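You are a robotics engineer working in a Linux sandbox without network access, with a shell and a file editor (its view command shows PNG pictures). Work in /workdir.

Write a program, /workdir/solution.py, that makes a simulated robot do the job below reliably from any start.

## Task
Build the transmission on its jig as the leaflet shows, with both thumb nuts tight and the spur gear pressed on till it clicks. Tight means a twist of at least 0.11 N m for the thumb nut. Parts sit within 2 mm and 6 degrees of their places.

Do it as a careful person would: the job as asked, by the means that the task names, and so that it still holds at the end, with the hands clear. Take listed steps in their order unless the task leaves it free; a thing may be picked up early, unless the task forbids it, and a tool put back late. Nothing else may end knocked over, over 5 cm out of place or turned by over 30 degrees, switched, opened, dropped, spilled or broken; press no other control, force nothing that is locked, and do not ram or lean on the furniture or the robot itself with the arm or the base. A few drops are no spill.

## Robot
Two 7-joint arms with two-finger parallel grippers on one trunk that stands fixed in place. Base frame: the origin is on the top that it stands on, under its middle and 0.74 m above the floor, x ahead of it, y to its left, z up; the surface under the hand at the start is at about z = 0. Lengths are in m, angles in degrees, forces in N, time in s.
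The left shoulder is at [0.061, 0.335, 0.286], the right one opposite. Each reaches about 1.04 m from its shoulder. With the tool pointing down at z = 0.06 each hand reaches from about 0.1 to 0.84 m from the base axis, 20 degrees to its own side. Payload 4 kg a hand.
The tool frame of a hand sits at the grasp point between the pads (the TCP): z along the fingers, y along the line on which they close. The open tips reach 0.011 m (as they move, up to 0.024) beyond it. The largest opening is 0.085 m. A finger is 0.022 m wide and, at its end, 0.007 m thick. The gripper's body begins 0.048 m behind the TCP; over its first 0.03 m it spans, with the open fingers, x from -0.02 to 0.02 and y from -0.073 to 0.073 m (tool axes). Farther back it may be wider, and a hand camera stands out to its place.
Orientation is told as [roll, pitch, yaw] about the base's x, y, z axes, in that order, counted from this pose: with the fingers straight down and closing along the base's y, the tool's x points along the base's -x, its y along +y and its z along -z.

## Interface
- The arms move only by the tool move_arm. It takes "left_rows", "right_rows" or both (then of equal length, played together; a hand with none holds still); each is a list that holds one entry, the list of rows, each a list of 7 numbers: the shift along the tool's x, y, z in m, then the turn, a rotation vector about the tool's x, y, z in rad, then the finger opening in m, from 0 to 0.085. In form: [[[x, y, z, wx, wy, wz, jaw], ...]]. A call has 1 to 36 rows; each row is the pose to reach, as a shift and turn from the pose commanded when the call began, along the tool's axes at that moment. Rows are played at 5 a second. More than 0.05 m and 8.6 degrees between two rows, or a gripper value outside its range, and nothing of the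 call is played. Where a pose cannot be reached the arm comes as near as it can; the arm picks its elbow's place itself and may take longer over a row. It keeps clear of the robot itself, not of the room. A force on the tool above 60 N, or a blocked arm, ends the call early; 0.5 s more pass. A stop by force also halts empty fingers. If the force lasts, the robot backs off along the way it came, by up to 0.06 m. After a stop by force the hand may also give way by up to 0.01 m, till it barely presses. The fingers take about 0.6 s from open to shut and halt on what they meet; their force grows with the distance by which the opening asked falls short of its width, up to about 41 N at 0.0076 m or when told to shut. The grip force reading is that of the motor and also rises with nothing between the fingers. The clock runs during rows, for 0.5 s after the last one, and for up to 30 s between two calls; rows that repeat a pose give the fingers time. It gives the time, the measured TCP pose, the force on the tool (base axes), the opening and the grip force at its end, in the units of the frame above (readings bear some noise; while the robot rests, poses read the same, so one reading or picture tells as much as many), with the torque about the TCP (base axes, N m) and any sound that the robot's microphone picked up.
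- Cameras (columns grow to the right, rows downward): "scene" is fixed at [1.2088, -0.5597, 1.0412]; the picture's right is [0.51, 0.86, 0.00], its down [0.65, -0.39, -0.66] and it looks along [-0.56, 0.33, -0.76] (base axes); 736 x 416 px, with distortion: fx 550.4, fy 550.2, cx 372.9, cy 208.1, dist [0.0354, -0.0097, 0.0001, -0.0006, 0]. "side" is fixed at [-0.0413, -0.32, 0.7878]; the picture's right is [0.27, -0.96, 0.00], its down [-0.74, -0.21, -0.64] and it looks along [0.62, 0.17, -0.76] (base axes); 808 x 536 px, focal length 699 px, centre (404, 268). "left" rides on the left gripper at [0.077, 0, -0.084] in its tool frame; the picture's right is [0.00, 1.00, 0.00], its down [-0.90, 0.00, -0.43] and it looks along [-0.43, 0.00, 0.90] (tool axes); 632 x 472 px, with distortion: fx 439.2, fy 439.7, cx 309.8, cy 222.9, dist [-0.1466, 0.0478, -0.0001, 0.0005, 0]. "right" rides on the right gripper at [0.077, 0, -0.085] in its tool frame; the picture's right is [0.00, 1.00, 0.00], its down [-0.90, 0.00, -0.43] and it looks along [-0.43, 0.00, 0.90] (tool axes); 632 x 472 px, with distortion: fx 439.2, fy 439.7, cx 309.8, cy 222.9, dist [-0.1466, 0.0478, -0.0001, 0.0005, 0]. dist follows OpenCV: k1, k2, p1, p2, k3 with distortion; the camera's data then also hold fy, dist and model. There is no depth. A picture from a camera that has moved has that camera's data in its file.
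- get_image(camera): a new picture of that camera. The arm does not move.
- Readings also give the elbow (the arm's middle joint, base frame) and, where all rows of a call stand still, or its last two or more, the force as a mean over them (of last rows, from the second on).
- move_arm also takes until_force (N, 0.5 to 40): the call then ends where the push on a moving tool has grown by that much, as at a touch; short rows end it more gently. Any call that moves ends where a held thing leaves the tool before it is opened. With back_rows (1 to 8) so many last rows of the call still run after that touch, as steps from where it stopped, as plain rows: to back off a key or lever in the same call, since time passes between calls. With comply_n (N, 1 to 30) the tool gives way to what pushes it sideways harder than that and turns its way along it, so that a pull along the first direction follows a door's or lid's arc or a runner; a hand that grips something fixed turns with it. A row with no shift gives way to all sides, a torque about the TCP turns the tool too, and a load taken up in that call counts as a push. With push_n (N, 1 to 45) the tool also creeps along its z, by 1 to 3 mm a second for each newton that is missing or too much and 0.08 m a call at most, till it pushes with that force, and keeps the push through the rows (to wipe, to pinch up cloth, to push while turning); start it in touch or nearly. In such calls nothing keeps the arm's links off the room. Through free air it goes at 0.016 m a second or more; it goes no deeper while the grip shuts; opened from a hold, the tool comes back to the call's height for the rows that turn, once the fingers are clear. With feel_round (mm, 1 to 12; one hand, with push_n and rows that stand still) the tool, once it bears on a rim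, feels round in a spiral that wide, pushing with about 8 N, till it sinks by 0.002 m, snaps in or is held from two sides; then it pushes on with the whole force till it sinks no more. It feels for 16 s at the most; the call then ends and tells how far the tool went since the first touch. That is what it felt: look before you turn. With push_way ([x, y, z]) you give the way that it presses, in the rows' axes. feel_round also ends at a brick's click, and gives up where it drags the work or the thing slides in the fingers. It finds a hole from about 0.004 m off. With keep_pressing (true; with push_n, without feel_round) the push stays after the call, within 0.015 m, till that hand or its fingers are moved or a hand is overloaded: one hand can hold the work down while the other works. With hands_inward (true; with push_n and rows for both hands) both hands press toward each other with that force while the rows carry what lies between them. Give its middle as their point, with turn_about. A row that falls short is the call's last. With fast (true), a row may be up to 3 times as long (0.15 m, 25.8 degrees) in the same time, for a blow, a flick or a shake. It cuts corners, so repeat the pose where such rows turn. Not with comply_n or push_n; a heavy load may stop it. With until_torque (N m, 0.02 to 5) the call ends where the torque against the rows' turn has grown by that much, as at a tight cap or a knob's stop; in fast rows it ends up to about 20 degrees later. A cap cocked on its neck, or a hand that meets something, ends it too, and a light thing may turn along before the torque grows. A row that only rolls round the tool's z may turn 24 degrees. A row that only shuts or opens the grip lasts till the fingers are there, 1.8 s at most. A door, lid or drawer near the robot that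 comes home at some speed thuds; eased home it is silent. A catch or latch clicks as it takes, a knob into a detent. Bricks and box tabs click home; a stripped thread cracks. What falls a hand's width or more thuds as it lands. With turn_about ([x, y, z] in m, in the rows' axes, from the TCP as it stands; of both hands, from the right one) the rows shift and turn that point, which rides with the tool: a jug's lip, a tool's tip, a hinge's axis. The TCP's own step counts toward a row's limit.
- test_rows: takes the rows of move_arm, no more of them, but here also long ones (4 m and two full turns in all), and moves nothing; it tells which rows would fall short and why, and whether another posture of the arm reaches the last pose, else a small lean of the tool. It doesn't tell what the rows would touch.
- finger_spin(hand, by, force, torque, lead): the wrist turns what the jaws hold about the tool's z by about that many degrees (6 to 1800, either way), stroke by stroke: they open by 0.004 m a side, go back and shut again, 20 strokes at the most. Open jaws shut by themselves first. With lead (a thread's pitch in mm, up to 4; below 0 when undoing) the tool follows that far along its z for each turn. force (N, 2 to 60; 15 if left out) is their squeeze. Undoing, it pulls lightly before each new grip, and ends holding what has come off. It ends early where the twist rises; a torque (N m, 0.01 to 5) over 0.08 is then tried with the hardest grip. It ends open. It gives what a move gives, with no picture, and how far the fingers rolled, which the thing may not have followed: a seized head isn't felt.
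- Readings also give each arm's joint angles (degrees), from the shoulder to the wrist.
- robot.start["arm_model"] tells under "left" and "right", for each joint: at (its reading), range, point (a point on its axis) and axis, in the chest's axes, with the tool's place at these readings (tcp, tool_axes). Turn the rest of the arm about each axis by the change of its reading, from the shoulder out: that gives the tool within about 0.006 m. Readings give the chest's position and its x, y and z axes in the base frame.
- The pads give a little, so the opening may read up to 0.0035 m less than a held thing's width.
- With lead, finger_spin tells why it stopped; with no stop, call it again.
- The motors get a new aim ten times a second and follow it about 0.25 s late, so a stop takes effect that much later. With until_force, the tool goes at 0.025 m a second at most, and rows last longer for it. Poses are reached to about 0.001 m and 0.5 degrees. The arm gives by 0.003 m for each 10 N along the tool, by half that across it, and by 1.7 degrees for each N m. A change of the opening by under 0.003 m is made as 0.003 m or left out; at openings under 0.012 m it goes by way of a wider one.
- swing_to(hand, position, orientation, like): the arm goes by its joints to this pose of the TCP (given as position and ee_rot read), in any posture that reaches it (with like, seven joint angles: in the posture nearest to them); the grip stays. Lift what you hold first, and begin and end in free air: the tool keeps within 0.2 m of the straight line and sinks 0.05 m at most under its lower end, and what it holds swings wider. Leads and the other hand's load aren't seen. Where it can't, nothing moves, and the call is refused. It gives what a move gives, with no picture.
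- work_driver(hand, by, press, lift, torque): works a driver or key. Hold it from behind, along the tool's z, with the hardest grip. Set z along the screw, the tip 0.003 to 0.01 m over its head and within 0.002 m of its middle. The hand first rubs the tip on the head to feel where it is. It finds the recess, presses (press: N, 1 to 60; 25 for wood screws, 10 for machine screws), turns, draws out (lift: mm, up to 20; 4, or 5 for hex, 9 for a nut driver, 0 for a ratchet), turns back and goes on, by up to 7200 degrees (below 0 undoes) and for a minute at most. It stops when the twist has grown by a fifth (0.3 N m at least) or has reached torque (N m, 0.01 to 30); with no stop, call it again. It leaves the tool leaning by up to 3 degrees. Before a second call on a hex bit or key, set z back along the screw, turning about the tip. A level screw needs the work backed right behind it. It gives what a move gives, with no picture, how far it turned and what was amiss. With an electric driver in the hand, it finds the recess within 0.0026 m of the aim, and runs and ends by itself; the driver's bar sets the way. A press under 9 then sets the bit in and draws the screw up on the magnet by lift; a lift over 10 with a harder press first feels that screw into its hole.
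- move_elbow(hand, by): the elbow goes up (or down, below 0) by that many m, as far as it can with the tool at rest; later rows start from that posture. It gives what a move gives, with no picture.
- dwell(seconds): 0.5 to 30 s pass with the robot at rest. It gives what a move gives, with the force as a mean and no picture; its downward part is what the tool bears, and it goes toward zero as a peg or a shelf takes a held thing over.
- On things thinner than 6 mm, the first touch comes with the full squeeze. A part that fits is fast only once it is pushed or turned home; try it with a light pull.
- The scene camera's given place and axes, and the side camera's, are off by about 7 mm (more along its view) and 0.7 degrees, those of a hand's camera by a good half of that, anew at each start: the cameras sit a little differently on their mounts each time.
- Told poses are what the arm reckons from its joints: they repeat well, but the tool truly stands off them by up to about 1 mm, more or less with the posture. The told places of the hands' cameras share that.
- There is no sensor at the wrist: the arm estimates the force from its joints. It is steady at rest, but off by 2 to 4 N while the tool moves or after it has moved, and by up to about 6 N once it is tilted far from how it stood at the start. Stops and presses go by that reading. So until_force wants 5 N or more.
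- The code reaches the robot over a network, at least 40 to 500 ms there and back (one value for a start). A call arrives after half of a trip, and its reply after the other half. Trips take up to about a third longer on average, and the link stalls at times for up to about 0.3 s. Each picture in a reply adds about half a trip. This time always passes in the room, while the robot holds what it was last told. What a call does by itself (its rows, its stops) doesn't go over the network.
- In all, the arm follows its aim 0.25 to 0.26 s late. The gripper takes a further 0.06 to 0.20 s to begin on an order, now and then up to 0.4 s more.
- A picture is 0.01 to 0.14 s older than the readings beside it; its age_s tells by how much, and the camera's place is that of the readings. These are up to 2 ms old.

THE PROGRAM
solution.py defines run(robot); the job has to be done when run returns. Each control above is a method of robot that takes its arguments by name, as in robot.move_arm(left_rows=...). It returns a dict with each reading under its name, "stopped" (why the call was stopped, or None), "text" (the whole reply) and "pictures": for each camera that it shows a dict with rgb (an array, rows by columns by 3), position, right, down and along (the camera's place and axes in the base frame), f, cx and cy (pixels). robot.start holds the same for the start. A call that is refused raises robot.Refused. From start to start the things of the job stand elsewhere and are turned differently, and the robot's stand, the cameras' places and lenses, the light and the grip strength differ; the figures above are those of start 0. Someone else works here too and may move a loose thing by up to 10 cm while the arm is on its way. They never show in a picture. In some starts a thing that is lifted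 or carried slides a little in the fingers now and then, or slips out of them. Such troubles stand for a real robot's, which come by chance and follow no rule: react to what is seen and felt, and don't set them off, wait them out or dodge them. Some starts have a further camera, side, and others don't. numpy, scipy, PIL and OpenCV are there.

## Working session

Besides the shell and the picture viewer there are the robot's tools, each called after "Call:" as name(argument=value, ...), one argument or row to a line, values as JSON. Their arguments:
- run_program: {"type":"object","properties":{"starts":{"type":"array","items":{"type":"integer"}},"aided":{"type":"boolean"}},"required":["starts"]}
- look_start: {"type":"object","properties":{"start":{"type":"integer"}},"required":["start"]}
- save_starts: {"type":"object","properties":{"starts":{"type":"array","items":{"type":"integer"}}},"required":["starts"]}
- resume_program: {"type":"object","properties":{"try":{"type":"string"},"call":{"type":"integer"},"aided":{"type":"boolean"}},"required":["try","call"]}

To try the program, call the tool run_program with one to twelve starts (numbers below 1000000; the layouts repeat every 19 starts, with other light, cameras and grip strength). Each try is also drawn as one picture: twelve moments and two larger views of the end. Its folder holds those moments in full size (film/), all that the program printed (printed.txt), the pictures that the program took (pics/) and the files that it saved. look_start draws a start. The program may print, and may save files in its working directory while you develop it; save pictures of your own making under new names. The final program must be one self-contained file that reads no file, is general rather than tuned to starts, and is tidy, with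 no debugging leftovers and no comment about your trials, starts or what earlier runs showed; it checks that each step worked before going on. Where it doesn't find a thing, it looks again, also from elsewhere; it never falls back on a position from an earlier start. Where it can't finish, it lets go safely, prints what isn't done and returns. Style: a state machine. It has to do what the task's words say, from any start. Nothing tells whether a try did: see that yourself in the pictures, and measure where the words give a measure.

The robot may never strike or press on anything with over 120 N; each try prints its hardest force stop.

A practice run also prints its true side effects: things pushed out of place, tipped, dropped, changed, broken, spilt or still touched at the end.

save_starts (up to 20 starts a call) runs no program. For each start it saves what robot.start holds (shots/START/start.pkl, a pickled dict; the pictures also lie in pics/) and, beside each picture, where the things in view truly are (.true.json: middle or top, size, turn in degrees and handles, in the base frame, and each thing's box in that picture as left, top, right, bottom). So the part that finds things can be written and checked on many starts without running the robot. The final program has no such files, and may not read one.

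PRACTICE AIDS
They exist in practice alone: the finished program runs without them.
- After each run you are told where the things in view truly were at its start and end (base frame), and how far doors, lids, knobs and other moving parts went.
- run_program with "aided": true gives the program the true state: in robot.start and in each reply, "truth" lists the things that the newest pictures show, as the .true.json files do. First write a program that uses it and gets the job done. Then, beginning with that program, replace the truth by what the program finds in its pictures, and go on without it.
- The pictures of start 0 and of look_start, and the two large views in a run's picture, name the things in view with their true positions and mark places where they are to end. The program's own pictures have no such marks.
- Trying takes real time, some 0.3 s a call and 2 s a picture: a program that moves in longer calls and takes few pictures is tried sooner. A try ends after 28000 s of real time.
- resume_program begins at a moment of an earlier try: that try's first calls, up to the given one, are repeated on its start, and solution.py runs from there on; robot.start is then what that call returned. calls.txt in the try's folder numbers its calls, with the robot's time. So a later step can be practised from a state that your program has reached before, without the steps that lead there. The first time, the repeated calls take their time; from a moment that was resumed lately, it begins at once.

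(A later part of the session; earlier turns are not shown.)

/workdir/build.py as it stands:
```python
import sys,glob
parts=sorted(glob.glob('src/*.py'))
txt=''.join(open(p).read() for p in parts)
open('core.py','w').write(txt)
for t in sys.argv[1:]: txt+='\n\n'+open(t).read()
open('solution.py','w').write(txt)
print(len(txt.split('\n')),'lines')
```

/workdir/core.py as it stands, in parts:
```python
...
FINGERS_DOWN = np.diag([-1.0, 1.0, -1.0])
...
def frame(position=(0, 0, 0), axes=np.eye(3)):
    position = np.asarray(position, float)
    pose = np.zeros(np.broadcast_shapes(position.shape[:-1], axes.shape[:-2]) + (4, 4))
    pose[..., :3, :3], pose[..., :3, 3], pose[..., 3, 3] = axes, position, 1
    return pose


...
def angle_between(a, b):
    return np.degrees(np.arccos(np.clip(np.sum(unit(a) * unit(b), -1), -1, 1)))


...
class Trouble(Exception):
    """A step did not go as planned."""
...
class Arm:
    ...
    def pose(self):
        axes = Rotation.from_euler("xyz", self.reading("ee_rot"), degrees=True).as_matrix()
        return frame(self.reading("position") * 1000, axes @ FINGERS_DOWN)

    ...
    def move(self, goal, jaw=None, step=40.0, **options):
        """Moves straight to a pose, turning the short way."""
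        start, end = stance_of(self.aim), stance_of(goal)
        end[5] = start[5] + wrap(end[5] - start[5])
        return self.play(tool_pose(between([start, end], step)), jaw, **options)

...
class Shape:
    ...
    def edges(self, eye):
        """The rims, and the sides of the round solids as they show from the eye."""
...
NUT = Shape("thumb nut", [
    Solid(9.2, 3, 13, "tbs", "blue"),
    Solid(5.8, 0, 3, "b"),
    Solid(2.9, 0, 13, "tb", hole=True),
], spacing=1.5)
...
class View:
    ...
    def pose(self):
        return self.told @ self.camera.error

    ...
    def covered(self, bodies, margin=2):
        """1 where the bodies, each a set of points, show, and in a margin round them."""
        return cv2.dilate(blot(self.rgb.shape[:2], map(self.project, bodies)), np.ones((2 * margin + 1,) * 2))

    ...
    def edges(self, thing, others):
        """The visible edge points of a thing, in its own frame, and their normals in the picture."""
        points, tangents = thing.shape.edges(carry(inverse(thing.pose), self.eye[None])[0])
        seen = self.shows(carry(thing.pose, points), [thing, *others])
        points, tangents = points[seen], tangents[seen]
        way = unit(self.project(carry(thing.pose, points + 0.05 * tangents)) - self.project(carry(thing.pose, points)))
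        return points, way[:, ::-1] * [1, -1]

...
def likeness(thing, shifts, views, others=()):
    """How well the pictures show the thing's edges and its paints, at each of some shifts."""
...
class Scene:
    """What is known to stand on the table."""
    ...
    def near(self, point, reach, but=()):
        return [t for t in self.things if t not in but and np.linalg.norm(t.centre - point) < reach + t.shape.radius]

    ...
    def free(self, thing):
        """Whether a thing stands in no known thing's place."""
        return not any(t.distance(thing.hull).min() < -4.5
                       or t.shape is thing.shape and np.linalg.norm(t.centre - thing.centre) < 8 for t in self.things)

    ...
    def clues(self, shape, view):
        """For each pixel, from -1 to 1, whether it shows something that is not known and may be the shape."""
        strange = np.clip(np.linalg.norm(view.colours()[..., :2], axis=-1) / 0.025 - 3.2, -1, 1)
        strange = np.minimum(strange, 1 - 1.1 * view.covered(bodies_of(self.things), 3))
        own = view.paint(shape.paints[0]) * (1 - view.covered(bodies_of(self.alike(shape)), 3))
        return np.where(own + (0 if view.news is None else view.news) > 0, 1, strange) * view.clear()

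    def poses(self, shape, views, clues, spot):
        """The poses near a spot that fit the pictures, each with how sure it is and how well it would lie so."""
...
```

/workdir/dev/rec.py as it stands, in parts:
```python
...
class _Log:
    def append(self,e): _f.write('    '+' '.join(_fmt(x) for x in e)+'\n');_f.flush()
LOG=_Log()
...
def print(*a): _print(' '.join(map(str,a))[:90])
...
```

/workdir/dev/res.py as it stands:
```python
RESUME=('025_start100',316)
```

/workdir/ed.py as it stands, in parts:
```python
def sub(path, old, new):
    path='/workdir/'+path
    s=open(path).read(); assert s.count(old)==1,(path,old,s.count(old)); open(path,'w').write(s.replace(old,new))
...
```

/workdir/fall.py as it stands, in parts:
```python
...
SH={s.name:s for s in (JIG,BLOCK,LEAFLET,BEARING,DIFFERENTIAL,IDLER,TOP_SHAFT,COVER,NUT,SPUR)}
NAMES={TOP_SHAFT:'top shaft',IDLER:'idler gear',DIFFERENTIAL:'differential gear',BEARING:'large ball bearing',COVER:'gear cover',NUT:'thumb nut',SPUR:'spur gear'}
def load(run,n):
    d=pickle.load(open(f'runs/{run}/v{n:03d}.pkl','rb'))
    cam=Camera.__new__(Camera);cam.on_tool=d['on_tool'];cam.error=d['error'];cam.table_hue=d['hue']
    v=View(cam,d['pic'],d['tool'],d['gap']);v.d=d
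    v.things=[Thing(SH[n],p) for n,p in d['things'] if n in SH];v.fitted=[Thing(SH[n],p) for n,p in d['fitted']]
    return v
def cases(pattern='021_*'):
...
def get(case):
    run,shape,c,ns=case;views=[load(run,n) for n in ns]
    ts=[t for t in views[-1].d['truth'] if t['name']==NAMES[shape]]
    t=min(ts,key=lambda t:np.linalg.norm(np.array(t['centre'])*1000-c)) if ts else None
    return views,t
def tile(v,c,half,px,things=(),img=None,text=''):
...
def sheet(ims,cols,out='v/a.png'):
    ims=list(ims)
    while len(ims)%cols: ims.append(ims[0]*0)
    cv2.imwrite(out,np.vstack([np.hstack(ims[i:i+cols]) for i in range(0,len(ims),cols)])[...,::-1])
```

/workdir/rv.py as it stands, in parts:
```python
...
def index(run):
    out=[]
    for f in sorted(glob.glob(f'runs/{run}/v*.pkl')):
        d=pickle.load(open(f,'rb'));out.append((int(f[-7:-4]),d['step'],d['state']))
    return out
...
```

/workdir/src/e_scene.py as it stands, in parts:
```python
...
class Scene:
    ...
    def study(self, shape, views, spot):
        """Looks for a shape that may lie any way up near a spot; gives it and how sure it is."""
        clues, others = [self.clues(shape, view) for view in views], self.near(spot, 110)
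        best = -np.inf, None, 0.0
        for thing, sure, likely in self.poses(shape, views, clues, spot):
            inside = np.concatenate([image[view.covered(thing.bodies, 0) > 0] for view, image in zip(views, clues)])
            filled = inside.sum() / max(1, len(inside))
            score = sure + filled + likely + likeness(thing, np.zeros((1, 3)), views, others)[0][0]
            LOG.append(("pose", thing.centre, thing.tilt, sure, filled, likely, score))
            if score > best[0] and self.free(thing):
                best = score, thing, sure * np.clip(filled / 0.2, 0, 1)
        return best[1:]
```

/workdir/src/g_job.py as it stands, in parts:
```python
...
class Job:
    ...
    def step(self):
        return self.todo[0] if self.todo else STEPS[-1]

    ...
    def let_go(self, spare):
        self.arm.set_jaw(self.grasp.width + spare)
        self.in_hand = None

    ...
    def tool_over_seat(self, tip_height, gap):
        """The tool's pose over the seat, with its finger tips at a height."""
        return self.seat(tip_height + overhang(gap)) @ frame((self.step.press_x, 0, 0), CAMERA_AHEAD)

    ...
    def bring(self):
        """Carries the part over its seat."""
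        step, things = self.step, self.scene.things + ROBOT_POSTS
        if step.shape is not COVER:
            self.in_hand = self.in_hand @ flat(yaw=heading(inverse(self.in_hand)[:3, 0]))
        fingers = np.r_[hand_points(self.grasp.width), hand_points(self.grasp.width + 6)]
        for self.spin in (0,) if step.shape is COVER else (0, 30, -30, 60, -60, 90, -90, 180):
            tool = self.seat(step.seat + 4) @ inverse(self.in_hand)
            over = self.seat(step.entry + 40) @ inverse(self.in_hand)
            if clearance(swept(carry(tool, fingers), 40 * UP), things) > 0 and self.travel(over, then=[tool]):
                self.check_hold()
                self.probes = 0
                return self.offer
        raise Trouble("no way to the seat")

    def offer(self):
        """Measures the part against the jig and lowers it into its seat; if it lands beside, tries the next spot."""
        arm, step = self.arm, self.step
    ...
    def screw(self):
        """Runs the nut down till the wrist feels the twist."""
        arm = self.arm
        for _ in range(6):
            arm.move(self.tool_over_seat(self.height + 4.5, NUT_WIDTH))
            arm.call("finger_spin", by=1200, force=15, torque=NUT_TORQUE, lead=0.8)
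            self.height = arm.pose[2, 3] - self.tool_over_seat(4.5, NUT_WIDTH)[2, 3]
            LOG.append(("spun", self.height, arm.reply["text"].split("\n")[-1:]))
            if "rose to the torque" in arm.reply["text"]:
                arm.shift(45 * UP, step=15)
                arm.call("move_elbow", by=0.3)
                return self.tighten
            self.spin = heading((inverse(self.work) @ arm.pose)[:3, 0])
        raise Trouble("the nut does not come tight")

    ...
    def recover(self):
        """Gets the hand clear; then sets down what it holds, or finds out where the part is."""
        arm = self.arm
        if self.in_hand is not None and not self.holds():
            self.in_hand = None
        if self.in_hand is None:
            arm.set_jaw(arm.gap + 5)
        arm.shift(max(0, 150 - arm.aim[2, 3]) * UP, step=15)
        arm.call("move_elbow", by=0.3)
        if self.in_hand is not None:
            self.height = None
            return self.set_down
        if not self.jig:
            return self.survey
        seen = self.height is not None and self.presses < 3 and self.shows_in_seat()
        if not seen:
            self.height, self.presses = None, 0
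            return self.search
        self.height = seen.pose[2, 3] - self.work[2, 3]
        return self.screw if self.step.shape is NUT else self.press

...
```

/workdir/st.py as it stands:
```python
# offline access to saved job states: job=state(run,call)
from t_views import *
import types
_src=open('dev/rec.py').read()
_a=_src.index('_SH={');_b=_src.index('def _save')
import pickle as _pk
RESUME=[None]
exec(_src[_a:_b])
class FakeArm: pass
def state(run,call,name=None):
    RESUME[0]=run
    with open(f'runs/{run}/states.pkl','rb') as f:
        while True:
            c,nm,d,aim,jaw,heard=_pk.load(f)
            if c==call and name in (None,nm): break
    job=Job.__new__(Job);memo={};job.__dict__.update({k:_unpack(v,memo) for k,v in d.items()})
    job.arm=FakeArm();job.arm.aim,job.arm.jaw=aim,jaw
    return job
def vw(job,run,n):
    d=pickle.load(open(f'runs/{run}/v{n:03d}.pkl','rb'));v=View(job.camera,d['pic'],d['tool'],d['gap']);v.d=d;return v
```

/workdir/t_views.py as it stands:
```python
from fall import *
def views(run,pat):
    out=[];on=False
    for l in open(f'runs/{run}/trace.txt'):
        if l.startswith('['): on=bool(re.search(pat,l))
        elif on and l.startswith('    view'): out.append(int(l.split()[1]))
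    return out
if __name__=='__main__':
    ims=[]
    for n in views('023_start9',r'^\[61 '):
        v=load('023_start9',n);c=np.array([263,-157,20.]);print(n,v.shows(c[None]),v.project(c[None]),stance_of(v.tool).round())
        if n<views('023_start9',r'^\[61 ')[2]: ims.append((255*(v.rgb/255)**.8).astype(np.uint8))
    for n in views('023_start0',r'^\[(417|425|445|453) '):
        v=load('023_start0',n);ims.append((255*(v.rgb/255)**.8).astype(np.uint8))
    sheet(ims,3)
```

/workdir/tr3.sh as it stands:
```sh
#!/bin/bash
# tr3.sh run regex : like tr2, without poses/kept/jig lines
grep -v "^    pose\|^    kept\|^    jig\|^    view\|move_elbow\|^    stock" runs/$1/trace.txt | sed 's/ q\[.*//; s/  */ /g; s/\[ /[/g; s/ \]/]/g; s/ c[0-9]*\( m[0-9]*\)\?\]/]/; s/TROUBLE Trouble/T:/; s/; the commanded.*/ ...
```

Call:
run_program(
  starts=[106,107,108,109,110,111,112,113],
)

```text
start 106: the program ran to its end; ended at 849 s after 462 calls; force stops 0; side effects: none; picture: runs/034_start106/film.png
truly, at the start (base frame, m): differential gear middle [0.205, -0.218, 0.029], turned -97.0 degrees; idler gear middle [0.323, -0.172, 0.02], turned -68.0 degrees; top shaft middle [0.487, 0.059, 0.03], turned 60.0 degrees; large ball bearing middle [0.306, -0.114, 0.004], turned 61.0 degrees; large ball bearing middle [0.404, -0.192, 0.004], turned 71.0 degrees; gear cover middle [0.682, -0.025, 0.01], turned 31.0 degrees; thumb nut middle [0.404, -0.117, 0.007], turned -22.0 degrees; thumb nut middle [0.799, 0.002, 0.007], turned -128.0 degrees; spur gear middle [0.531, -0.199, 0.008], turned 50.0 degrees; leaflet middle [0.518, 0.198, 0.133], turned 3.0 degrees; gear block middle [0.3, -0.025, 0.011], turned 0.0 degrees
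truly, at the end (base frame, m): differential gear middle [0.464, -0.07, 0.05], turned -127.0 degrees; idler gear middle [0.505, -0.07, 0.046], turned -67.0 degrees; top shaft middle [0.53, -0.07, 0.056], turned 61.0 degrees; large ball bearing middle [0.464, -0.07, 0.062], turned 61.0 degrees; large ball bearing middle [0.464, -0.07, 0.033], turned 169.0 degrees; gear cover middle [0.49, -0.07, 0.054], turned 0.0 degrees; thumb nut middle [0.494, -0.032, 0.065], turned -41.0 degrees; thumb nut middle [0.494, -0.108, 0.065], turned -161.0 degrees; spur gear middle [0.53, -0.07, 0.08], turned 50.0 degrees; leaflet middle [0.518, 0.198, 0.133], turned 3.0 degrees; gear block middle [0.3, -0.025, 0.011], turned 0.0 degrees
The transmission is built.

start 107: the program ran to its end; ended at 4587 s after 630 calls; force stops 0; side effects: none; picture: runs/034_start107/film.png
truly, at the start (base frame, m): differential gear middle [0.239, -0.093, 0.029], turned 6.0 degrees; idler gear middle [0.361, -0.098, 0.02], turned -75.0 degrees; top shaft middle [0.32, 0.047, 0.03], turned -55.0 degrees; large ball bearing middle [0.549, -0.179, 0.004], turned 173.0 degrees; large ball bearing middle [0.553, 0.047, 0.004], turned 97.0 degrees; gear cover middle [0.705, -0.162, 0.01], turned -89.0 degrees; thumb nut middle [0.409, 0.075, 0.007], turned 92.0 degrees; thumb nut middle [0.782, 0.041, 0.007], turned -102.0 degrees; spur gear middle [0.705, 0.02, 0.008], turned -151.0 degrees; leaflet middle [0.471, 0.217, 0.133], turned 6.0 degrees; gear block middle [0.365, -0.003, 0.011], turned -7.0 degrees
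truly, at the end (base frame, m): differential gear middle [0.514, -0.07, 0.05], turned 8.0 degrees; idler gear middle [0.555, -0.07, 0.046], turned -78.0 degrees; top shaft middle [0.58, -0.07, 0.056], turned -55.0 degrees; large ball bearing middle [0.514, -0.07, 0.033], turned 28.0 degrees; large ball bearing middle [0.553, 0.047, 0.004], turned 97.0 degrees; gear cover middle [0.54, -0.07, 0.054], turned 0.0 degrees; thumb nut middle [0.544, -0.032, 0.065], turned 71.0 degrees; thumb nut middle [0.544, -0.107, 0.065], turned -38.0 degrees; spur gear middle [0.705, 0.02, 0.008], turned -151.0 degrees; gear block middle [0.365, -0.003, 0.011], turned -7.0 degrees; leaflet middle [0.471, 0.217, 0.133], turned 6.0 degrees
lower bearing: stopped in row 7 (right hand): the held thing left the tool
second thumb nut: stopped in row 7 (right hand): the held thing left the tool
second thumb nut: the nut does not come tight
second thumb nut: the nut does not come tight
second thumb nut: the nut does not come tight
second thumb nut: the nut does not come tight
second thumb nut: the nut does not come tight
second thumb nut: the nut does not come tight
second thumb nut: the nut does not come tight
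second thumb nut: the nut does not come tight
second thumb nut: the nut does not come tight
Not done: second thumb nut, upper bearing, spur gear

start 108: the program ran to its end; ended at 1016 s after 566 calls; force stops 0; side effects: none; picture: runs/034_start108/film.png
truly, at the start (base frame, m): differential gear middle [0.38, -0.116, 0.029], turned 85.0 degrees; idler gear middle [0.481, -0.193, 0.02], turned -40.0 degrees; top shaft middle [0.623, 0.017, 0.03], turned -154.0 degrees; large ball bearing middle [0.487, 0.003, 0.004], turned 137.0 degrees; large ball bearing middle [0.453, -0.115, 0.004], turned 33.0 degrees; gear cover middle [0.779, -0.12, 0.01], turned -116.0 degrees; thumb nut middle [0.657, -0.185, 0.007], turned -1.0 degrees; thumb nut middle [0.394, 0.087, 0.007], turned 18.0 degrees; spur gear middle [0.706, 0.01, 0.008], turned 85.0 degrees; gear block middle [0.35, -0.025, 0.011], turned 0.0 degrees; leaflet middle [0.673, 0.203, 0.133], turned 9.0 degrees
truly, at the end (base frame, m): differential gear middle [0.515, -0.07, 0.05], turned 85.0 degrees; idler gear middle [0.555, -0.07, 0.046], turned -40.0 degrees; top shaft middle [0.58, -0.07, 0.056], turned -152.0 degrees; large ball bearing middle [0.514, -0.07, 0.033], turned -133.0 degrees; large ball bearing middle [0.515, -0.07, 0.062], turned 33.0 degrees; gear cover middle [0.54, -0.07, 0.054], turned 0.0 degrees; thumb nut middle [0.544, -0.108, 0.065], turned -36.0 degrees; thumb nut middle [0.544, -0.032, 0.065], turned -6.0 degrees; spur gear middle [0.58, -0.07, 0.08], turned 85.0 degrees; gear block middle [0.35, -0.025, 0.011], turned 0.0 degrees; leaflet middle [0.673, 0.203, 0.133], turned 9.0 degrees
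cover: stopped in row 5 (right hand): the held thing left the tool
spur gear: not in the fingers, which read 0.0 mm
The transmission is built.

start 109: the program ran to its end; ended at 917 s after 527 calls; force stops 0; side effects: none; picture: runs/034_start109/film.png
truly, at the start (base frame, m): differential gear middle [0.188, 0.001, 0.029], turned -9.0 degrees; idler gear middle [0.293, -0.164, 0.02], turned 27.0 degrees; top shaft middle [0.528, -0.021, 0.038], turned -41.0 degrees; large ball bearing middle [0.397, 0.048, 0.004], turned 16.0 degrees; large ball bearing middle [0.456, -0.148, 0.004], turned -132.0 degrees; gear cover middle [0.663, -0.234, 0.01], turned -50.0 degrees; thumb nut middle [0.556, 0.043, 0.007], turned -165.0 degrees; thumb nut middle [0.81, -0.02, 0.007], turned 138.0 degrees; spur gear middle [0.798, -0.206, 0.008], turned -80.0 degrees; leaflet middle [0.61, 0.221, 0.133], turned 6.0 degrees; gear block middle [0.35, -0.025, 0.011], turned 0.0 degrees
truly, at the end (base frame, m): differential gear middle [0.514, -0.07, 0.05], turned -9.0 degrees; idler gear middle [0.555, -0.07, 0.046], turned 27.0 degrees; top shaft middle [0.58, -0.07, 0.056], turned 19.0 degrees; large ball bearing middle [0.514, -0.07, 0.062], turned -165.0 degrees; large ball bearing middle [0.514, -0.07, 0.033], turned -26.0 degrees; gear cover middle [0.54, -0.07, 0.054], turned 0.0 degrees; thumb nut middle [0.544, -0.032, 0.065], turned 173.0 degrees; thumb nut middle [0.544, -0.108, 0.065], turned 104.0 degrees; spur gear middle [0.58, -0.07, 0.08], turned -80.0 degrees; gear block middle [0.35, -0.025, 0.011], turned 0.0 degrees; leaflet middle [0.61, 0.221, 0.133], turned 6.0 degrees
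upper bearing: not in the fingers, which read 0.0 mm
The transmission is built.

start 110: the program ran to its end; ended at 840 s after 459 calls; force stops 0; side effects: none; picture: runs/034_start110/film.png
truly, at the start (base frame, m): differential gear middle [0.494, -0.241, 0.029], turned 61.0 degrees; idler gear middle [0.54, 0.05, 0.02], turned -71.0 degrees; top shaft middle [0.45, 0.025, 0.03], turned -5.0 degrees; large ball bearing middle [0.593, 0.019, 0.004], turned 153.0 degrees; large ball bearing middle [0.522, 0.044, 0.004], turned 11.0 degrees; gear cover middle [0.68, -0.206, 0.01], turned 121.0 degrees; thumb nut middle [0.408, 0.053, 0.007], turned 54.0 degrees; thumb nut middle [0.755, -0.016, 0.007], turned 15.0 degrees; spur gear middle [0.766, 0.062, 0.008], turned 71.0 degrees; leaflet middle [0.497, 0.195, 0.133], turned 4.0 degrees; gear block middle [0.3, -0.025, 0.011], turned 0.0 degrees
truly, at the end (base frame, m): differential gear middle [0.464, -0.07, 0.05], turned 61.0 degrees; idler gear middle [0.505, -0.07, 0.046], turned -71.0 degrees; top shaft middle [0.53, -0.07, 0.056], turned -6.0 degrees; large ball bearing middle [0.464, -0.07, 0.033], turned -102.0 degrees; large ball bearing middle [0.464, -0.07, 0.062], turned 11.0 degrees; gear cover middle [0.49, -0.07, 0.054], turned 0.0 degrees; thumb nut middle [0.494, -0.032, 0.065], turned 29.0 degrees; thumb nut middle [0.494, -0.108, 0.065], turned -36.0 degrees; spur gear middle [0.53, -0.07, 0.08], turned 56.0 degrees; leaflet middle [0.497, 0.195, 0.133], turned 4.0 degrees; gear block middle [0.3, -0.025, 0.011], turned 0.0 degrees
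The transmission is built.

start 111: the program ran to its end; ended at 996 s after 520 calls; force stops 0; side effects: none; picture: runs/034_start111/film.png
truly, at the start (base frame, m): differential gear middle [0.409, -0.2, 0.029], turned 177.0 degrees; idler gear middle [0.281, -0.089, 0.02], turned 154.0 degrees; top shaft middle [0.545, -0.186, 0.03], turned 126.0 degrees; large ball bearing middle [0.508, 0.047, 0.004], turned 44.0 degrees; large ball bearing middle [0.412, -0.099, 0.004], turned -154.0 degrees; gear cover middle [0.719, -0.094, 0.01], turned -14.0 degrees; thumb nut middle [0.433, 0.052, 0.007], turned 2.0 degrees; thumb nut middle [0.56, 0.049, 0.007], turned -20.0 degrees; spur gear middle [0.906, -0.03, 0.008], turned -155.0 degrees; leaflet middle [0.565, 0.204, 0.133], turned 4.0 degrees; gear block middle [0.35, -0.025, 0.011], turned 0.0 degrees
truly, at the end (base frame, m): differential gear middle [0.514, -0.07, 0.05], turned 177.0 degrees; idler gear middle [0.555, -0.07, 0.046], turned 155.0 degrees; top shaft middle [0.58, -0.07, 0.056], turned 126.0 degrees; large ball bearing middle [0.514, -0.07, 0.033], turned 104.0 degrees; large ball bearing middle [0.514, -0.07, 0.062], turned -109.0 degrees; gear cover middle [0.539, -0.071, 0.054], turned 0.0 degrees; thumb nut middle [0.544, -0.108, 0.065], turned -30.0 degrees; thumb nut middle [0.544, -0.032, 0.065], turned -55.0 degrees; spur gear middle [0.58, -0.07, 0.08], turned -155.0 degrees; leaflet middle [0.565, 0.204, 0.133], turned 4.0 degrees; gear block middle [0.35, -0.025, 0.011], turned 0.0 degrees
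upper bearing: the part does not go home
The transmission is built.

start 112: the program ran to its end; ended at 1021 s after 542 calls; force stops 0; side effects: none; picture: runs/034_start112/film.png
truly, at the start (base frame, m): differential gear middle [0.213, 0.018, 0.029], turned -25.0 degrees; idler gear middle [0.519, -0.15, 0.015], turned 163.0 degrees; top shaft middle [0.432, -0.167, 0.03], turned 153.0 degrees; large ball bearing middle [0.408, -0.107, 0.004], turned -42.0 degrees; large ball bearing middle [0.402, -0.216, 0.004], turned -101.0 degrees; gear cover middle [0.75, -0.096, 0.01], turned -130.0 degrees; thumb nut middle [0.523, -0.181, 0.007], turned -2.0 degrees; thumb nut middle [0.758, 0.046, 0.007], turned -70.0 degrees; spur gear middle [0.664, 0.061, 0.008], turned -22.0 degrees; leaflet middle [0.463, 0.227, 0.133], turned -4.0 degrees; gear block middle [0.35, -0.025, 0.011], turned 0.0 degrees
truly, at the end (base frame, m): differential gear middle [0.514, -0.07, 0.05], turned -29.0 degrees; idler gear middle [0.555, -0.07, 0.046], turned -120.0 degrees; top shaft middle [0.58, -0.07, 0.056], turned 152.0 degrees; large ball bearing middle [0.514, -0.07, 0.033], turned -167.0 degrees; large ball bearing middle [0.514, -0.07, 0.062], turned -102.0 degrees; gear cover middle [0.539, -0.071, 0.054], turned 0.0 degrees; thumb nut middle [0.544, -0.032, 0.065], turned -24.0 degrees; thumb nut middle [0.544, -0.108, 0.065], turned -104.0 degrees; spur gear middle [0.58, -0.07, 0.08], turned -20.0 degrees; gear block middle [0.35, -0.025, 0.011], turned 0.0 degrees; leaflet middle [0.463, 0.227, 0.133], turned -4.0 degrees
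upper bearing: the part does not go home
The transmission is built.

start 113: the program ran to its end; ended at 1033 s after 500 calls; force stops 0; side effects: none; picture: runs/034_start113/film.png
truly, at the start (base frame, m): differential gear middle [0.396, -0.2, 0.029], turned -115.0 degrees; idler gear middle [0.509, 0.019, 0.02], turned 3.0 degrees; top shaft middle [0.574, 0.033, 0.03], turned -30.0 degrees; large ball bearing middle [0.223, 0.024, 0.004], turned -62.0 degrees; large ball bearing middle [0.324, -0.123, 0.004], turned -132.0 degrees; gear cover middle [0.713, -0.037, 0.01], turned 14.0 degrees; thumb nut middle [0.883, -0.056, 0.007], turned 111.0 degrees; thumb nut middle [0.609, -0.261, 0.007], turned 81.0 degrees; spur gear middle [0.754, -0.174, 0.008], turned 154.0 degrees; leaflet middle [0.57, 0.202, 0.133], turned -12.0 degrees; gear block middle [0.35, -0.025, 0.011], turned 0.0 degrees
truly, at the end (base frame, m): differential gear middle [0.514, -0.07, 0.05], turned -115.0 degrees; idler gear middle [0.555, -0.07, 0.046], turned 4.0 degrees; top shaft middle [0.58, -0.07, 0.056], turned -31.0 degrees; large ball bearing middle [0.515, -0.07, 0.062], turned -86.0 degrees; large ball bearing middle [0.514, -0.07, 0.033], turned -42.0 degrees; gear cover middle [0.54, -0.07, 0.054], turned 0.0 degrees; thumb nut middle [0.544, -0.108, 0.065], turned 73.0 degrees; thumb nut middle [0.544, -0.032, 0.065], turned 55.0 degrees; spur gear middle [0.58, -0.07, 0.08], turned 154.0 degrees; leaflet middle [0.57, 0.202, 0.133], turned -12.0 degrees; gear block middle [0.35, -0.025, 0.011], turned 0.0 degrees
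upper bearing: not in the fingers, which read 0.0 mm
The transmission is built.
```

```bash
cd /workdir; N=12 L=420 W=150 ./tr3.sh 034_start107 "second thumb"; echo; for s in 111 112; do grep -A22 "upper bearing: press" runs/034_start$s/trace.txt | grep -v "view\|jig\|move_elbow" | sed 's/  */ /g; s/ q\[.*//' | cut -c1-70 | head -24 | tr '\n' '|'; echo; done
```

```text
[344 t591] second thumb nut: choose | grasp [774 39 29 5 -19 -165] 18.60 34.60 0 52.13
[346 t594] second thumb nut: inspect | seen [-0.57 0.02 -0.03] 0.02 0.99
[348 t595] second thumb nut: pick
[354 t603] second thumb nut: set_down | (5) down [0.55 -0.17 -0.15] [-2 -0.3 3.9] | stood [679 -78 29 7 -19 -160] [0.45 -0.17 -0.15] 0.00
[365 t616] second thumb nut: choose | grasp [686 -76 28 0 -0 -161] 18.60 34.60 -1 0.82
[367 t618] second thumb nut: inspect | seen [0.48 -0.37 -0.03] 0.01 0.94
[369 t619] second thumb nut: pick | hold [-0.7 0.19 0.07] 0.01 0.98
[375 t627] second thumb nut: bring | ! 377 move_arm stopped in row 7: the held thing left the tool | T: stopped in row 7: the held thing left the tool
[377 t629] second thumb nut: recover
[417 t672] second thumb nut: study | located thumb nut [678 -68 15] [680.4 -69.62 6.41] 0.01 (0.90)
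[430 t691] second thumb nut: choose | grasp [680 -70 28 -0 0 -177] 18.60 34.60 -1 0.11
[432 t696] second thumb nut: inspect | seen [0.35 -0.22 -0.02] 0.02 0.81

[398 t856 c47 m304] upper bearing: press| down [ 0.07 -0.26 17.45] [0.2 0.2 0. ]| down [ 0.27 -0.26 16.45] [0.4 0.1 2.6]| down [ 0.27 -0.06 16.45] [-0.5 -1.3 7.2]| down [ 0.47 0.14 15.55] [-0.8 -1.2 9.1]| down [ 0.47 0.14 15.55] [-1.6 -1.3 13.7]| down [ 0.17 0.24 14.65] [-1.9 -0.6 17.3]| down [ 0.27 0.34 13.35] [-1.8 -1.1 17.8]| down [-0.03 0.14 12.65] [-1.3 -1.1 20.9]| down [-0.03 0.34 10.65] [-1.4 -1.2 21.1]| down [-0.13 0.34 8.05] [-1.4 -1.3 20.9]| down [ 0.07 -0.06 5.45] [-1.9 -0.1 21. ]| down [-0.23 -0.06 4.25] [-1.1 -0.7 22.8]| down [-0.33 0.04 4.05] [-2.4 -1.7 27. ]| down [-0.63 -0.16 3.45] [-5.5 -2.8 30.9]| down [-0.63 -0.16 3.45] [-6.2 -3.5 35. ]| down [-0.83 -0.26 3.25] [-6.7 -3.9 39.3]| down [-0.93 -0.26 3.15] [-7.8 -4.5 42.8]| down [-1.13 -0.46 2.95] [-8.3 -4.1 45.6]| down [-1.13 -0.36 3.05] [-10. -5.1 51.3]| down [-1.23 -0.46 2.95] [-10.4 -4.6 54.3]| pressed 2.95 [-12. -3.2 55.1] | ! 423 move_arm stopped in row 5 (right hand): the held thing left the|--|
[420 t882 c37 m308] upper bearing: press| down [-0.01 0.02 19.96] [-0.4 0.5 -0.1]| down [-0.11 -0.08 17.76] [-1.3 0. 0.3]| down [ 0.39 0.32 17.66] [-1.7 -0.2 4.8]| down [ 0.19 0.02 17.56] [-2.2 -0.5 8.3]| down [ 0.59 0.32 15.86] [-2.2 -0.3 10.7]| down [ 0.59 0.42 15.56] [-2. -1.2 14.9]| down [ 0.49 0.42 15.46] [-1.3 -1. 18.3]| down [ 0.39 0.52 15.46] [-2.2 -1.6 21.8]| down [ 0.29 0.32 13.96] [-1.1 -1.4 22.9]| down [ 0.39 0.22 13.46] [-1. -1.1 26.6]| down [ 0.39 0.42 11.36] [-1.1 -1.3 28.2]| down [0.29 0.22 9.36] [ 1.1 -0.1 28.1]| down [0.29 0.02 7.16] [ 1.3 0.7 27.7]| down [ 0.29 -0.08 4.36] [ 0.9 0.7 27.9]| down [0.29 0.02 3.96] [-0.7 0.1 32.6]| down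 [-0.01 -0.08 3.56] [-2.6 -0.8 36.5]| down [-0.11 -0.08 3.46] [-3.7 -1.3 40. ]| down [-0.21 -0.08 3.36] [-4.9 -2. 43.7]| down [-0.61 -0.08 3.16] [-5. -2.6 47.7]| down [-0.91 -0.18 2.86] [-7.2 -2.8 51.6]| down [-1.01 -0.18 2.76] [-8.4 -3.5 55.6]| pressed 2.76 [-10.2 -4.2 55.6] |--|
```

```bash
cd /workdir && N=30 L=420 W=150 ./tr3.sh 034_start107 "second thumb" | sed -n 13,20p; N=30 L=420 W=150 ./tr3.sh 034_start107 "first thumb" | tail -5;  echo; for s in 111 112; do awk '/upper bearing: press/{n++} n>=1' runs/034_start$s/trace.txt | awk '/pressed/{p=1} p' | grep -v "view\|jig\|move_elbow" | sed 's/  */ /g; s/ q\[.*//' | cut -c1-120 | head -30 | awk '/spur/{exit} {print}' | tr '\n' '|'; echo; done; grep -c . runs/034_start107/calls.txt; grep finger_spin runs/034_start107/calls.txt | head -14 | tr '\n' ';'
```

```text
[434 t697] second thumb nut: pick | hold [0.05 -0.05 -0.02] 0.02 0.67
[440 t705] second thumb nut: bring
[442 t708] second thumb nut: offer | slid 0.00 | (7) down [0 0.01 -0.45] [1.2 -2.1 7.6] | height 57.55
[456 t723] second thumb nut: screw | spun 57.54 (strokes: 6) | spun 57.34 (strokes: 6) | spun 57.94 (strokes: 6) | spun 58.94 (strokes: 6) | spun 58.44 (strokes: 6) | spun 58.94 (strokes: 6) | T: the nut does not come tight
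[468 t1138] second thumb nut: recover | check [0.18 0.18 0.01] 0.24 0.92 0.92
[476 t1149] second thumb nut: screw | spun 58.47 (strokes: 6) | spun 58.07 (strokes: 6) | spun 58.47 (strokes: 6) | spun 58.57 (strokes: 6) | spun 58.77 (strokes: 6) | spun 57.77 (strokes: 6) | T: the nut does not come tight
[488 t1567] second thumb nut: recover | check [0.07 0.21 -0.84] 0.35 0.95 0.95
[496 t1578] second thumb nut: screw | spun 57.69 (strokes: 6) | spun 57.39 (strokes: 6) | spun 57.39 (strokes: 6) | spun 57.69 (strokes: 6) | spun 58.29 (strokes: 6) | spun 57.99 (strokes: 6) | T: the nut does not come tight
[303 t369] first thumb nut: offer | slid 0.00 | (6) down [-0.38 -0.36 4.67] [-6.4 -2.1 9] | height 62.67
[316 t384] first thumb nut: screw | spun 60.60 (strokes: 6) | spun 58.80 (strokes: 6) | ! 322 finger_spin stopped: the twist at the wrist rose to the torque asked for | spun 57.70 (stopped: the twist at the wrist rose to the torque asked for)
[324 t567] first thumb nut: tighten
[331 t577] first thumb nut: press | (3) down [0.71 0.15 0.27] [-2.5 -1.3 6.8] | pressed 0.27 [-1.4 -1 7.1] 
[340 t588] first thumb nut: check | check [-0.14 -0.12 0.6] 0.16 1.00 1.00

 pressed 2.95 [-12. -3.2 55.1] | ! 423 move_arm stopped in row 5 (right hand): the held thing left the tool; the commanded pose is now the measured one| TROUBLE Trouble the part does not go home|[424 t887 c47 m304] upper bearing: recover| check [-0.53 -0.07 2.05] 0.33 0.95 0.95|[431 t893 c47 m307] upper bearing: press| down [-0.41 -0.08 4.1 ] [ 0.5 -0.1 -0.3]| down [-0.01 0.22 3.1 ] [-0.7 -1. 4.3]| down [-0.01 0.42 2.9 ] [-1.8 -1.3 7.7]| down [0.09 0.42 2.8 ] [-4.2 -0.9 12.8]| down [-0.01 0.52 2.8 ] [-3.4 -1.2 15.7]| down [-0.01 0.52 2.7 ] [-4.6 -1.6 18.8]| down [-0.11 0.52 2.7 ] [-5.3 -1.4 23.6]| down [-0.21 0.52 2.6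 ] [-3.9 -1.1 26.1]| down [-0.01 0.32 0.1 ] [-2.8 0.3 26.2]| down [-0.01 0.42 0.1 ] [-4.3 -0.2 30.6]| pressed 0.10 [-4.5 -0.1 30.3] | ! 446 move_arm stopped in row 3 (right hand): the held thing left the tool; the commanded pose is now the measured one|[447 t914 c47 m307] upper bearing: check| check [ 0.08 -0.01 0.4 ] 0.07 0.99 0.99|
 pressed 2.76 [-10.2 -4.2 55.6] | ! 446 move_arm stopped in row 5 (right hand): the held thing left the tool; the commanded pose is now the measured one| TROUBLE Trouble the part does not go home|[447 t913 c37 m308] upper bearing: recover| check [ 0.55 -0.05 4.01] 0.26 0.98 0.98|[454 t919 c37 m308] upper bearing: press| down [ 0.21 -0.2 5.28] [ 1.4 -0.8 0.8]| down [-0.49 0.7 2.98] [ 0.9 -0.8 0.4]| down [0.41 0.1 1.88] [0.7 0.1 2.7]| down [0.31 0.1 1.78] [-0.1 -0.3 7.9]| down [0.41 0.1 1.78] [-1.2 -0.9 11.5]| down [0.41 0.2 1.78] [-3. -1.9 16.8]| down [0.41 0.3 1.68] [-2.6 -1.3 19.7]| down [0.31 0.3 1.68] [-3.2 -1.3 24.3]| down [0.31 0.9 1.08] [-1.4 -1.1 25.3]| down [-0.09 0.8 0.38] [-1.9 -0.3 27.8]| down [-0.09 0.8 0.28] [-2.8 -0.9 31.2]| pressed 0.28 [-3.8 -2.1 32.1] | ! 470 move_arm stopped in row 3 (right hand): the held thing left the tool; the commanded pose is now the measured one|[471 t941 c37 m308] upper bearing: check| check [ 0.58 -0.04 1.83] 0.26 0.99 0.99|
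630
318 444.8 s finger_spin;320 516.0 s finger_spin;322 564.7 s finger_spin;458 784.6 s finger_spin;460 854.8 s finger_spin;462 925.9 s finger_spin;464 997.2 s finger_spin;466 1068.3 s finger_spin;468 1138.2 s finger_spin;478 1212.0 s finger_spin;480 1283.0 s finger_spin;482 1354.1 s finger_spin;484 1425.8 s finger_spin;486 1497.1 s finger_spin;
```

```bash
cd /workdir && export OMP_NUM_THREADS=1 && grep -A40 "^\[417 " runs/034_start107/trace.txt | grep pose | cut -c1-90; cat > t_a.py <<'E'
from st import *
run='034_start107'
ns=views(run,r'^\[(417|432|434) ');print(ns)
c=np.array([680.4,-69.6,6.4])
ims=[tile(load(run,n),c,16,250) for n in ns[:5]]
ims+=[tile(load(run,n),np.array([544,-108,64.]),16,250) for n in views(run,r'^\[468 ')[:1]]+[tile(load(run,n),np.array([544,-32,64.]),16,250) for n in views(run,r'^\[468 ')[:1]]
ims+=[tile(load(run,n),np.array([686,-76,6.]),16,250) for n in views(run,r'^\[(367|369) ')]
sheet(ims,5)
E
python3 t_a.py
```

```text
    pose [680.26 -69.73   7.02] 178.26 0.93 0.98 -0.00 2.72
    pose [680.16 -69.81   6.54] 179.98 0.90 0.97 0.20 2.86
    pose [680.28 -69.68   4.75] 0.99 0.93 1.00 -0.06 2.77
    pose [680.4  -69.62   6.41] 0.01 0.90 0.98 0.15 2.94
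    pose [680.26 -69.71   7.06] 179.13 0.90 0.99 -0.00 2.70
    pose [680.16 -69.82   6.54] 179.98 0.93 0.97 0.20 2.89
    pose [680.3  -68.87   8.87] 147.89 0.63 0.98 -0.03 2.19
    pose [680.17 -69.67   6.54] 179.99 0.90 0.97 0.08 2.75
    pose [680.93 -71.52   7.02] 97.96 0.62 0.98 -0.18 1.84
    pose [680.99 -71.79   9.11] 90.02 0.62 0.94 0.10 2.08
[60, 61, 62, 63, 64]
```

View /workdir/v/a.png

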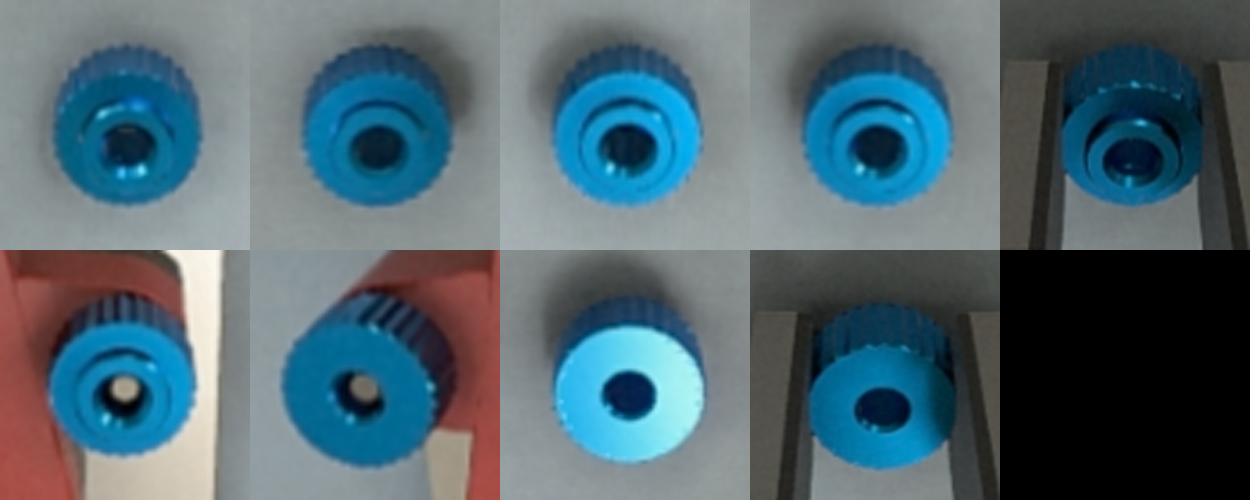

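```bash
cd /workdir && export OMP_NUM_THREADS=1 && python3 build.py >/dev/null && cat > t_hyp.py <<'E'
# collects all pose hypotheses of recorded fall cases -> /tmp/hyp.pkl
from fall import *
from multiprocessing import Pool
cv2.setNumThreads(1)
def allcases():
    out=[];C=cases()
    for k,(run,shape,c,ns) in enumerate(C):
        if k not in (4,5,6,7,8,9,10,11,12,53,59): out.append((run,shape.name,ns,None,c))
    seen={}
    for r in sorted(glob.glob('runs/02[34]_*')):
        ns=[]
        for l in open(r+'/trace.txt'):
            if l.startswith('['): ns=[]
            if l.startswith('    view'): ns.append(int(l.split()[1]))
            m=re.match(r'    located (.*?) \[(.*?)\]',l)
            if m:
                spot=np.array(m[2].split(),float);key=(r,m[1],tuple((spot[:2]/40).round()))
                if len(ns)==3 and key not in seen: seen[key]=1;out.append((r[5:],m[1],ns,spot,None))
                ns=[]
    out.append(('034_start107','thumb nut',[60,61,62],np.array([678,-68,15.]),dict(centre=[.6802,-.0698,.0065],tilt=180)))
    return out
def one(case):
    run,name,ns,spot,c=case;shape=SH[name];views=[load(run,n) for n in ns]
    if isinstance(c,dict): t=c
    else:
        ts=[t for t in views[-1].d['truth'] if t['name']==NAMES[shape]]
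        ref=spot if c is None else c
        t=min(ts,key=lambda t:np.linalg.norm(np.array(t['centre'])*1000-ref)) if ts else None
        if t is None or np.linalg.norm((np.array(t['centre'])*1000-ref)[:2])>30: return None
    ct=np.array(t['centre'])*1000
    if spot is None: spot=np.r_[ct[:2]+[4,-5],max(15,ct[2]-10)]
    sc=Scene();sc.things=views[0].things;others=sc.near(spot,110);clues=[sc.clues(shape,v) for v in views];H=[]
    for thing,sure,likely in sc.poses(shape,views,clues,spot):
        inside=np.concatenate([im[v.covered(thing.bodies,0)>0] for v,im in zip(views,clues)])
        H.append(dict(c=thing.centre,tilt=thing.tilt,axis=thing.pose[:3,2],sure=sure,likely=likely,filled=inside.sum()/max(1,len(inside)),
            edge=likeness(thing,np.zeros((1,3)),views,others)[0][0],count=sum(len(v.edges(thing,others)[0]) for v in views),free=sc.free(thing)))
    return dict(run=run,name=name,ns=ns,c=ct,tilt=t.get('tilt',0),H=H)
if __name__=='__main__':
    C=allcases();print(len(C),flush=True)
    R=[r for r in Pool(2).imap(one,C) if r];pickle.dump(R,open('/tmp/hyp.pkl','wb'));print(len(R))
E
(timeout 1700 python3 t_hyp.py > /tmp/hyp.log 2>&1 &) ; sleep 560; cat /tmp/hyp.log
```

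```text
113
99
```

```bash
cd /workdir && cat > t_hyp2.py <<'E'
from fall import *
import sys
R=pickle.load(open('/tmp/hyp.pkl','rb'))
def ev(score,verbose=False):
    bad=[];M={}
    for k,r in enumerate(R):
        H=[h for h in r['H'] if h['free']]
        if not H: bad.append(k);continue
        norm=np.mean([h['count'] for h in r['H']]);S=np.array([score(h,norm) for h in H]);b=H[S.argmax()]
        tt=min(r['tilt'],180-r['tilt']) if r['name']=='bearing' else r['tilt']
        ok=abs(b['tilt']-tt)<5 and np.linalg.norm(b['c']-r['c'])<3
        alt=[s for s,h in zip(S,H) if angle_between(h['axis'],b['axis'])>25 and not(r['name']=='bearing' and angle_between(h['axis'],b['axis'])>155)]
        m=S.max()-max(alt) if alt else 9
        if not ok: bad.append(k)
        else: M.setdefault(r['name'][:5],[]).append(m)
        if verbose and (not ok or m<.12): print(k,r['run'],r['name'],r['tilt'],'got %.0f'%b['tilt'],b['c']-r['c'],'sure %.2f f %.2f margin %.2f'%(b['sure'],b['filled'],m),'' if ok else '<<<')
    return bad,{k:np.round(sorted(v)[:3],2).tolist() for k,v in M.items()}
print('old',*ev(lambda h,n:h['sure']+h['filled']+h['likely']+h['edge']))
for w in (1,2,3):
  for b in (0,.15,.3): print(w,b,*ev(lambda h,n:h['sure']+h['filled']+h['likely']+w*(h['edge']-b)*h['count']/n))
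ev(lambda h,n:h['sure']+h['filled']+h['likely']+2*(h['edge']-.15)*h['count']/n,True)
E
python3 t_hyp2.py | cut -c1-260
```

```text
old [14, 15, 64, 72, 98] {'beari': [0.72, 0.73, 0.79], 'idler': [0.05, 0.18, 0.22], 'diffe': [0.38, 0.39, 0.4], 'top s': [0.75, 0.88, 0.96], 'cover': [0.53, 0.6, 0.69], 'thumb': [0.15, 0.18, 0.26], 'spur ': [0.4, 0.53, 0.63]}
1 0 [14, 15, 64, 72] {'beari': [0.8, 0.82, 0.84], 'idler': [0.08, 0.2, 0.23], 'diffe': [0.37, 0.42, 0.43], 'top s': [0.77, 0.89, 0.98], 'cover': [0.5, 0.55, 0.66], 'thumb': [0.16, 0.18, 0.26], 'spur ': [1.22, 1.3, 1.39]}
1 0.15 [14, 15, 64, 72] {'beari': [0.8, 0.81, 0.81], 'idler': [0.07, 0.19, 0.22], 'diffe': [0.37, 0.42, 0.42], 'top s': [0.76, 0.89, 0.97], 'cover': [0.52, 0.56, 0.67], 'thumb': [0.13, 0.18, 0.26], 'spur ': [1.07, 1.18, 1.26]}
1 0.3 [14, 15, 64, 72] {'beari': [0.78, 0.8, 0.81], 'idler': [0.06, 0.19, 0.22], 'diffe': [0.38, 0.42, 0.42], 'top s': [0.75, 0.88, 0.96], 'cover': [0.53, 0.58, 0.68], 'thumb': [0.09, 0.18, 0.26], 'spur ': [0.93, 1.05, 1.14]}
2 0 [14, 15, 64, 72] {'beari': [1.0, 1.02, 1.24], 'idler': [0.18, 0.3, 0.32], 'diffe': [0.44, 0.59, 0.61], 'top s': [0.86, 1.03, 1.12], 'cover': [0.71, 0.75, 0.89], 'thumb': [0.25, 0.27, 0.32], 'spur ': [1.98, 2.0, 2.15]}
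2 0.15 [14, 15, 64, 72] {'beari': [1.0, 1.02, 1.21], 'idler': [0.16, 0.29, 0.31], 'diffe': [0.44, 0.58, 0.59], 'top s': [0.84, 1.02, 1.1], 'cover': [0.74, 0.77, 0.91], 'thumb': [0.18, 0.27, 0.32], 'spur ': [1.68, 1.75, 1.9]}
2 0.3 [14, 15, 64, 72] {'beari': [0.99, 1.01, 1.18], 'idler': [0.14, 0.27, 0.31], 'diffe': [0.44, 0.55, 0.57], 'top s': [0.82, 1.01, 1.08], 'cover': [0.76, 0.8, 0.94], 'thumb': [0.11, 0.27, 0.31], 'spur ': [1.39, 1.51, 1.65]}
3 0 [14, 15, 64, 72] {'beari': [1.18, 1.23, 1.55], 'idler': [0.28, 0.39, 0.41], 'diffe': [0.5, 0.75, 0.75], 'top s': [0.94, 1.16, 1.27], 'cover': [0.92, 0.94, 1.08], 'thumb': [0.29, 0.34, 0.36], 'spur ': [2.7, 2.73, 2.9]}
3 0.15 [14, 15, 64, 72] {'beari': [1.18, 1.22, 1.51], 'idler': [0.25, 0.38, 0.4], 'diffe': [0.51, 0.72, 0.72], 'top s': [0.92, 1.15, 1.24], 'cover': [0.96, 0.98, 1.12], 'thumb': [0.24, 0.36, 0.37], 'spur ': [2.29, 2.33, 2.52]}
3 0.3 [14, 15, 64, 72] {'beari': [1.18, 1.21, 1.46], 'idler': [0.23, 0.36, 0.39], 'diffe': [0.51, 0.69, 0.69], 'top s': [0.89, 1.13, 1.21], 'cover': [1.0, 1.02, 1.16], 'thumb': [0.13, 0.35, 0.37], 'spur ': [1.84, 1.96, 2.14]}
14 021_start16 thumb nut 160 got 180 [-0.6  8.2 -3.5] sure 0.90 f 0.98 margin 0.37 <<<
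15 021_start16 thumb nut 160 got 180 [-0.5  8.4 -3.5] sure 0.92 f 0.98 margin 0.47 <<<
64 024_start1 top shaft 76 got 82 [ 1.   2.  -5.2] sure 0.38 f -0.06 margin 0.28 <<<
72 024_start13 top shaft 42 got 161 [ -1.9 -11.5  -6.6] sure 0.44 f -0.10 margin 9.00 <<<
```

```bash
cd /workdir && cat > t_e.py <<'E'
from ed import *
p='src/e_scene.py'
s=open(p).read();i=s.index('        best = -np.inf, None, 0.0\n')
s=s[:i]+'''        poses, best = list(self.poses(shape, views, clues, spot)), (-np.inf, None, 0.0)
        counts = np.array([sum(len(view.edges(thing, others)[0]) for view in views) for thing, *_ in poses])
        for (thing, sure, likely), share in zip(poses, counts / max(1, counts.mean())):
            inside = np.concatenate([image[view.covered(thing.bodies, 0) > 0] for view, image in zip(views, clues)])
            filled = inside.sum() / max(1, len(inside))
            explained = share * likeness(thing, np.zeros((1, 3)), views, others)[0][0]
            score = sure + filled + likely + 3 * explained
            LOG.append(("pose", thing.centre, thing.tilt, sure, filled, likely, score))
            if score > best[0] and self.free(thing):
                best = score, thing, sure * np.clip(filled / 0.2, 0, 1)
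        return best[1:]
'''
open(p,'w').write(s)
p='src/g_job.py'
sub(p,'''            return self.offer
        self.let_go(6''','''            return self.offer
        if step.shape is NUT and self.height < step.seat + 2:
            self.in_hand = self.in_hand @ frame(2 * NUT.centre, FINGERS_DOWN)
            raise Trouble("the nut slides over the thread, so it is upside down")
        self.let_go(6''')
sub(p,'''        for _ in range(6):
            arm.move(self.tool_over_seat(self.height + 4.5''','''        for _ in range(5):
            arm.move(self.tool_over_seat(self.height + 4.5''')
sub(p,'''        raise Trouble("the nut does not come tight")''','''        self.height = None
        raise Trouble("the nut does not come tight")''')
sub(p,'self.presses < 3 and','self.presses < 4 and')
E
python3 t_e.py && echo "RESUME=('034_start107',442)" > dev/res.py && python3 build.py dev/rec.py dev/res.py
```

```text
1855 lines
```

Call:
resume_program(
  try="034_start107",
  call=442,
)

```text
start 107: the program ran to its end; ended at 1163 s after 243 calls; force stops 0; side effects: none; picture: runs/035_start107/film.png
truly, at the start (base frame, m): differential gear middle [0.239, -0.093, 0.029], turned 6.0 degrees; idler gear middle [0.361, -0.098, 0.02], turned -75.0 degrees; top shaft middle [0.32, 0.047, 0.03], turned -55.0 degrees; large ball bearing middle [0.549, -0.179, 0.004], turned 173.0 degrees; large ball bearing middle [0.553, 0.047, 0.004], turned 97.0 degrees; gear cover middle [0.705, -0.162, 0.01], turned -89.0 degrees; thumb nut middle [0.409, 0.075, 0.007], turned 92.0 degrees; thumb nut middle [0.782, 0.041, 0.007], turned -102.0 degrees; spur gear middle [0.705, 0.02, 0.008], turned -151.0 degrees; leaflet middle [0.471, 0.217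, 0.133], turned 6.0 degrees; gear block middle [0.365, -0.003, 0.011], turned -7.0 degrees
truly, at the end (base frame, m): differential gear middle [0.514, -0.07, 0.05], turned 8.0 degrees; idler gear middle [0.555, -0.07, 0.046], turned -78.0 degrees; top shaft middle [0.58, -0.07, 0.056], turned -55.0 degrees; large ball bearing middle [0.514, -0.07, 0.033], turned 28.0 degrees; large ball bearing middle [0.515, -0.07, 0.062], turned 97.0 degrees; gear cover middle [0.54, -0.07, 0.054], turned 0.0 degrees; thumb nut middle [0.544, -0.032, 0.065], turned 70.0 degrees; thumb nut middle [0.544, -0.108, 0.065], turned -51.0 degrees; spur gear middle [0.58, -0.07, 0.08], turned -151.0 degrees; gear block middle [0.365, -0.003, 0.011], turned -7.0 degrees; leaflet middle [0.471, 0.217, 0.133], turned 6.0 degrees
second thumb nut: the nut slides over the thread, so it is upside down
The transmission is built.
```

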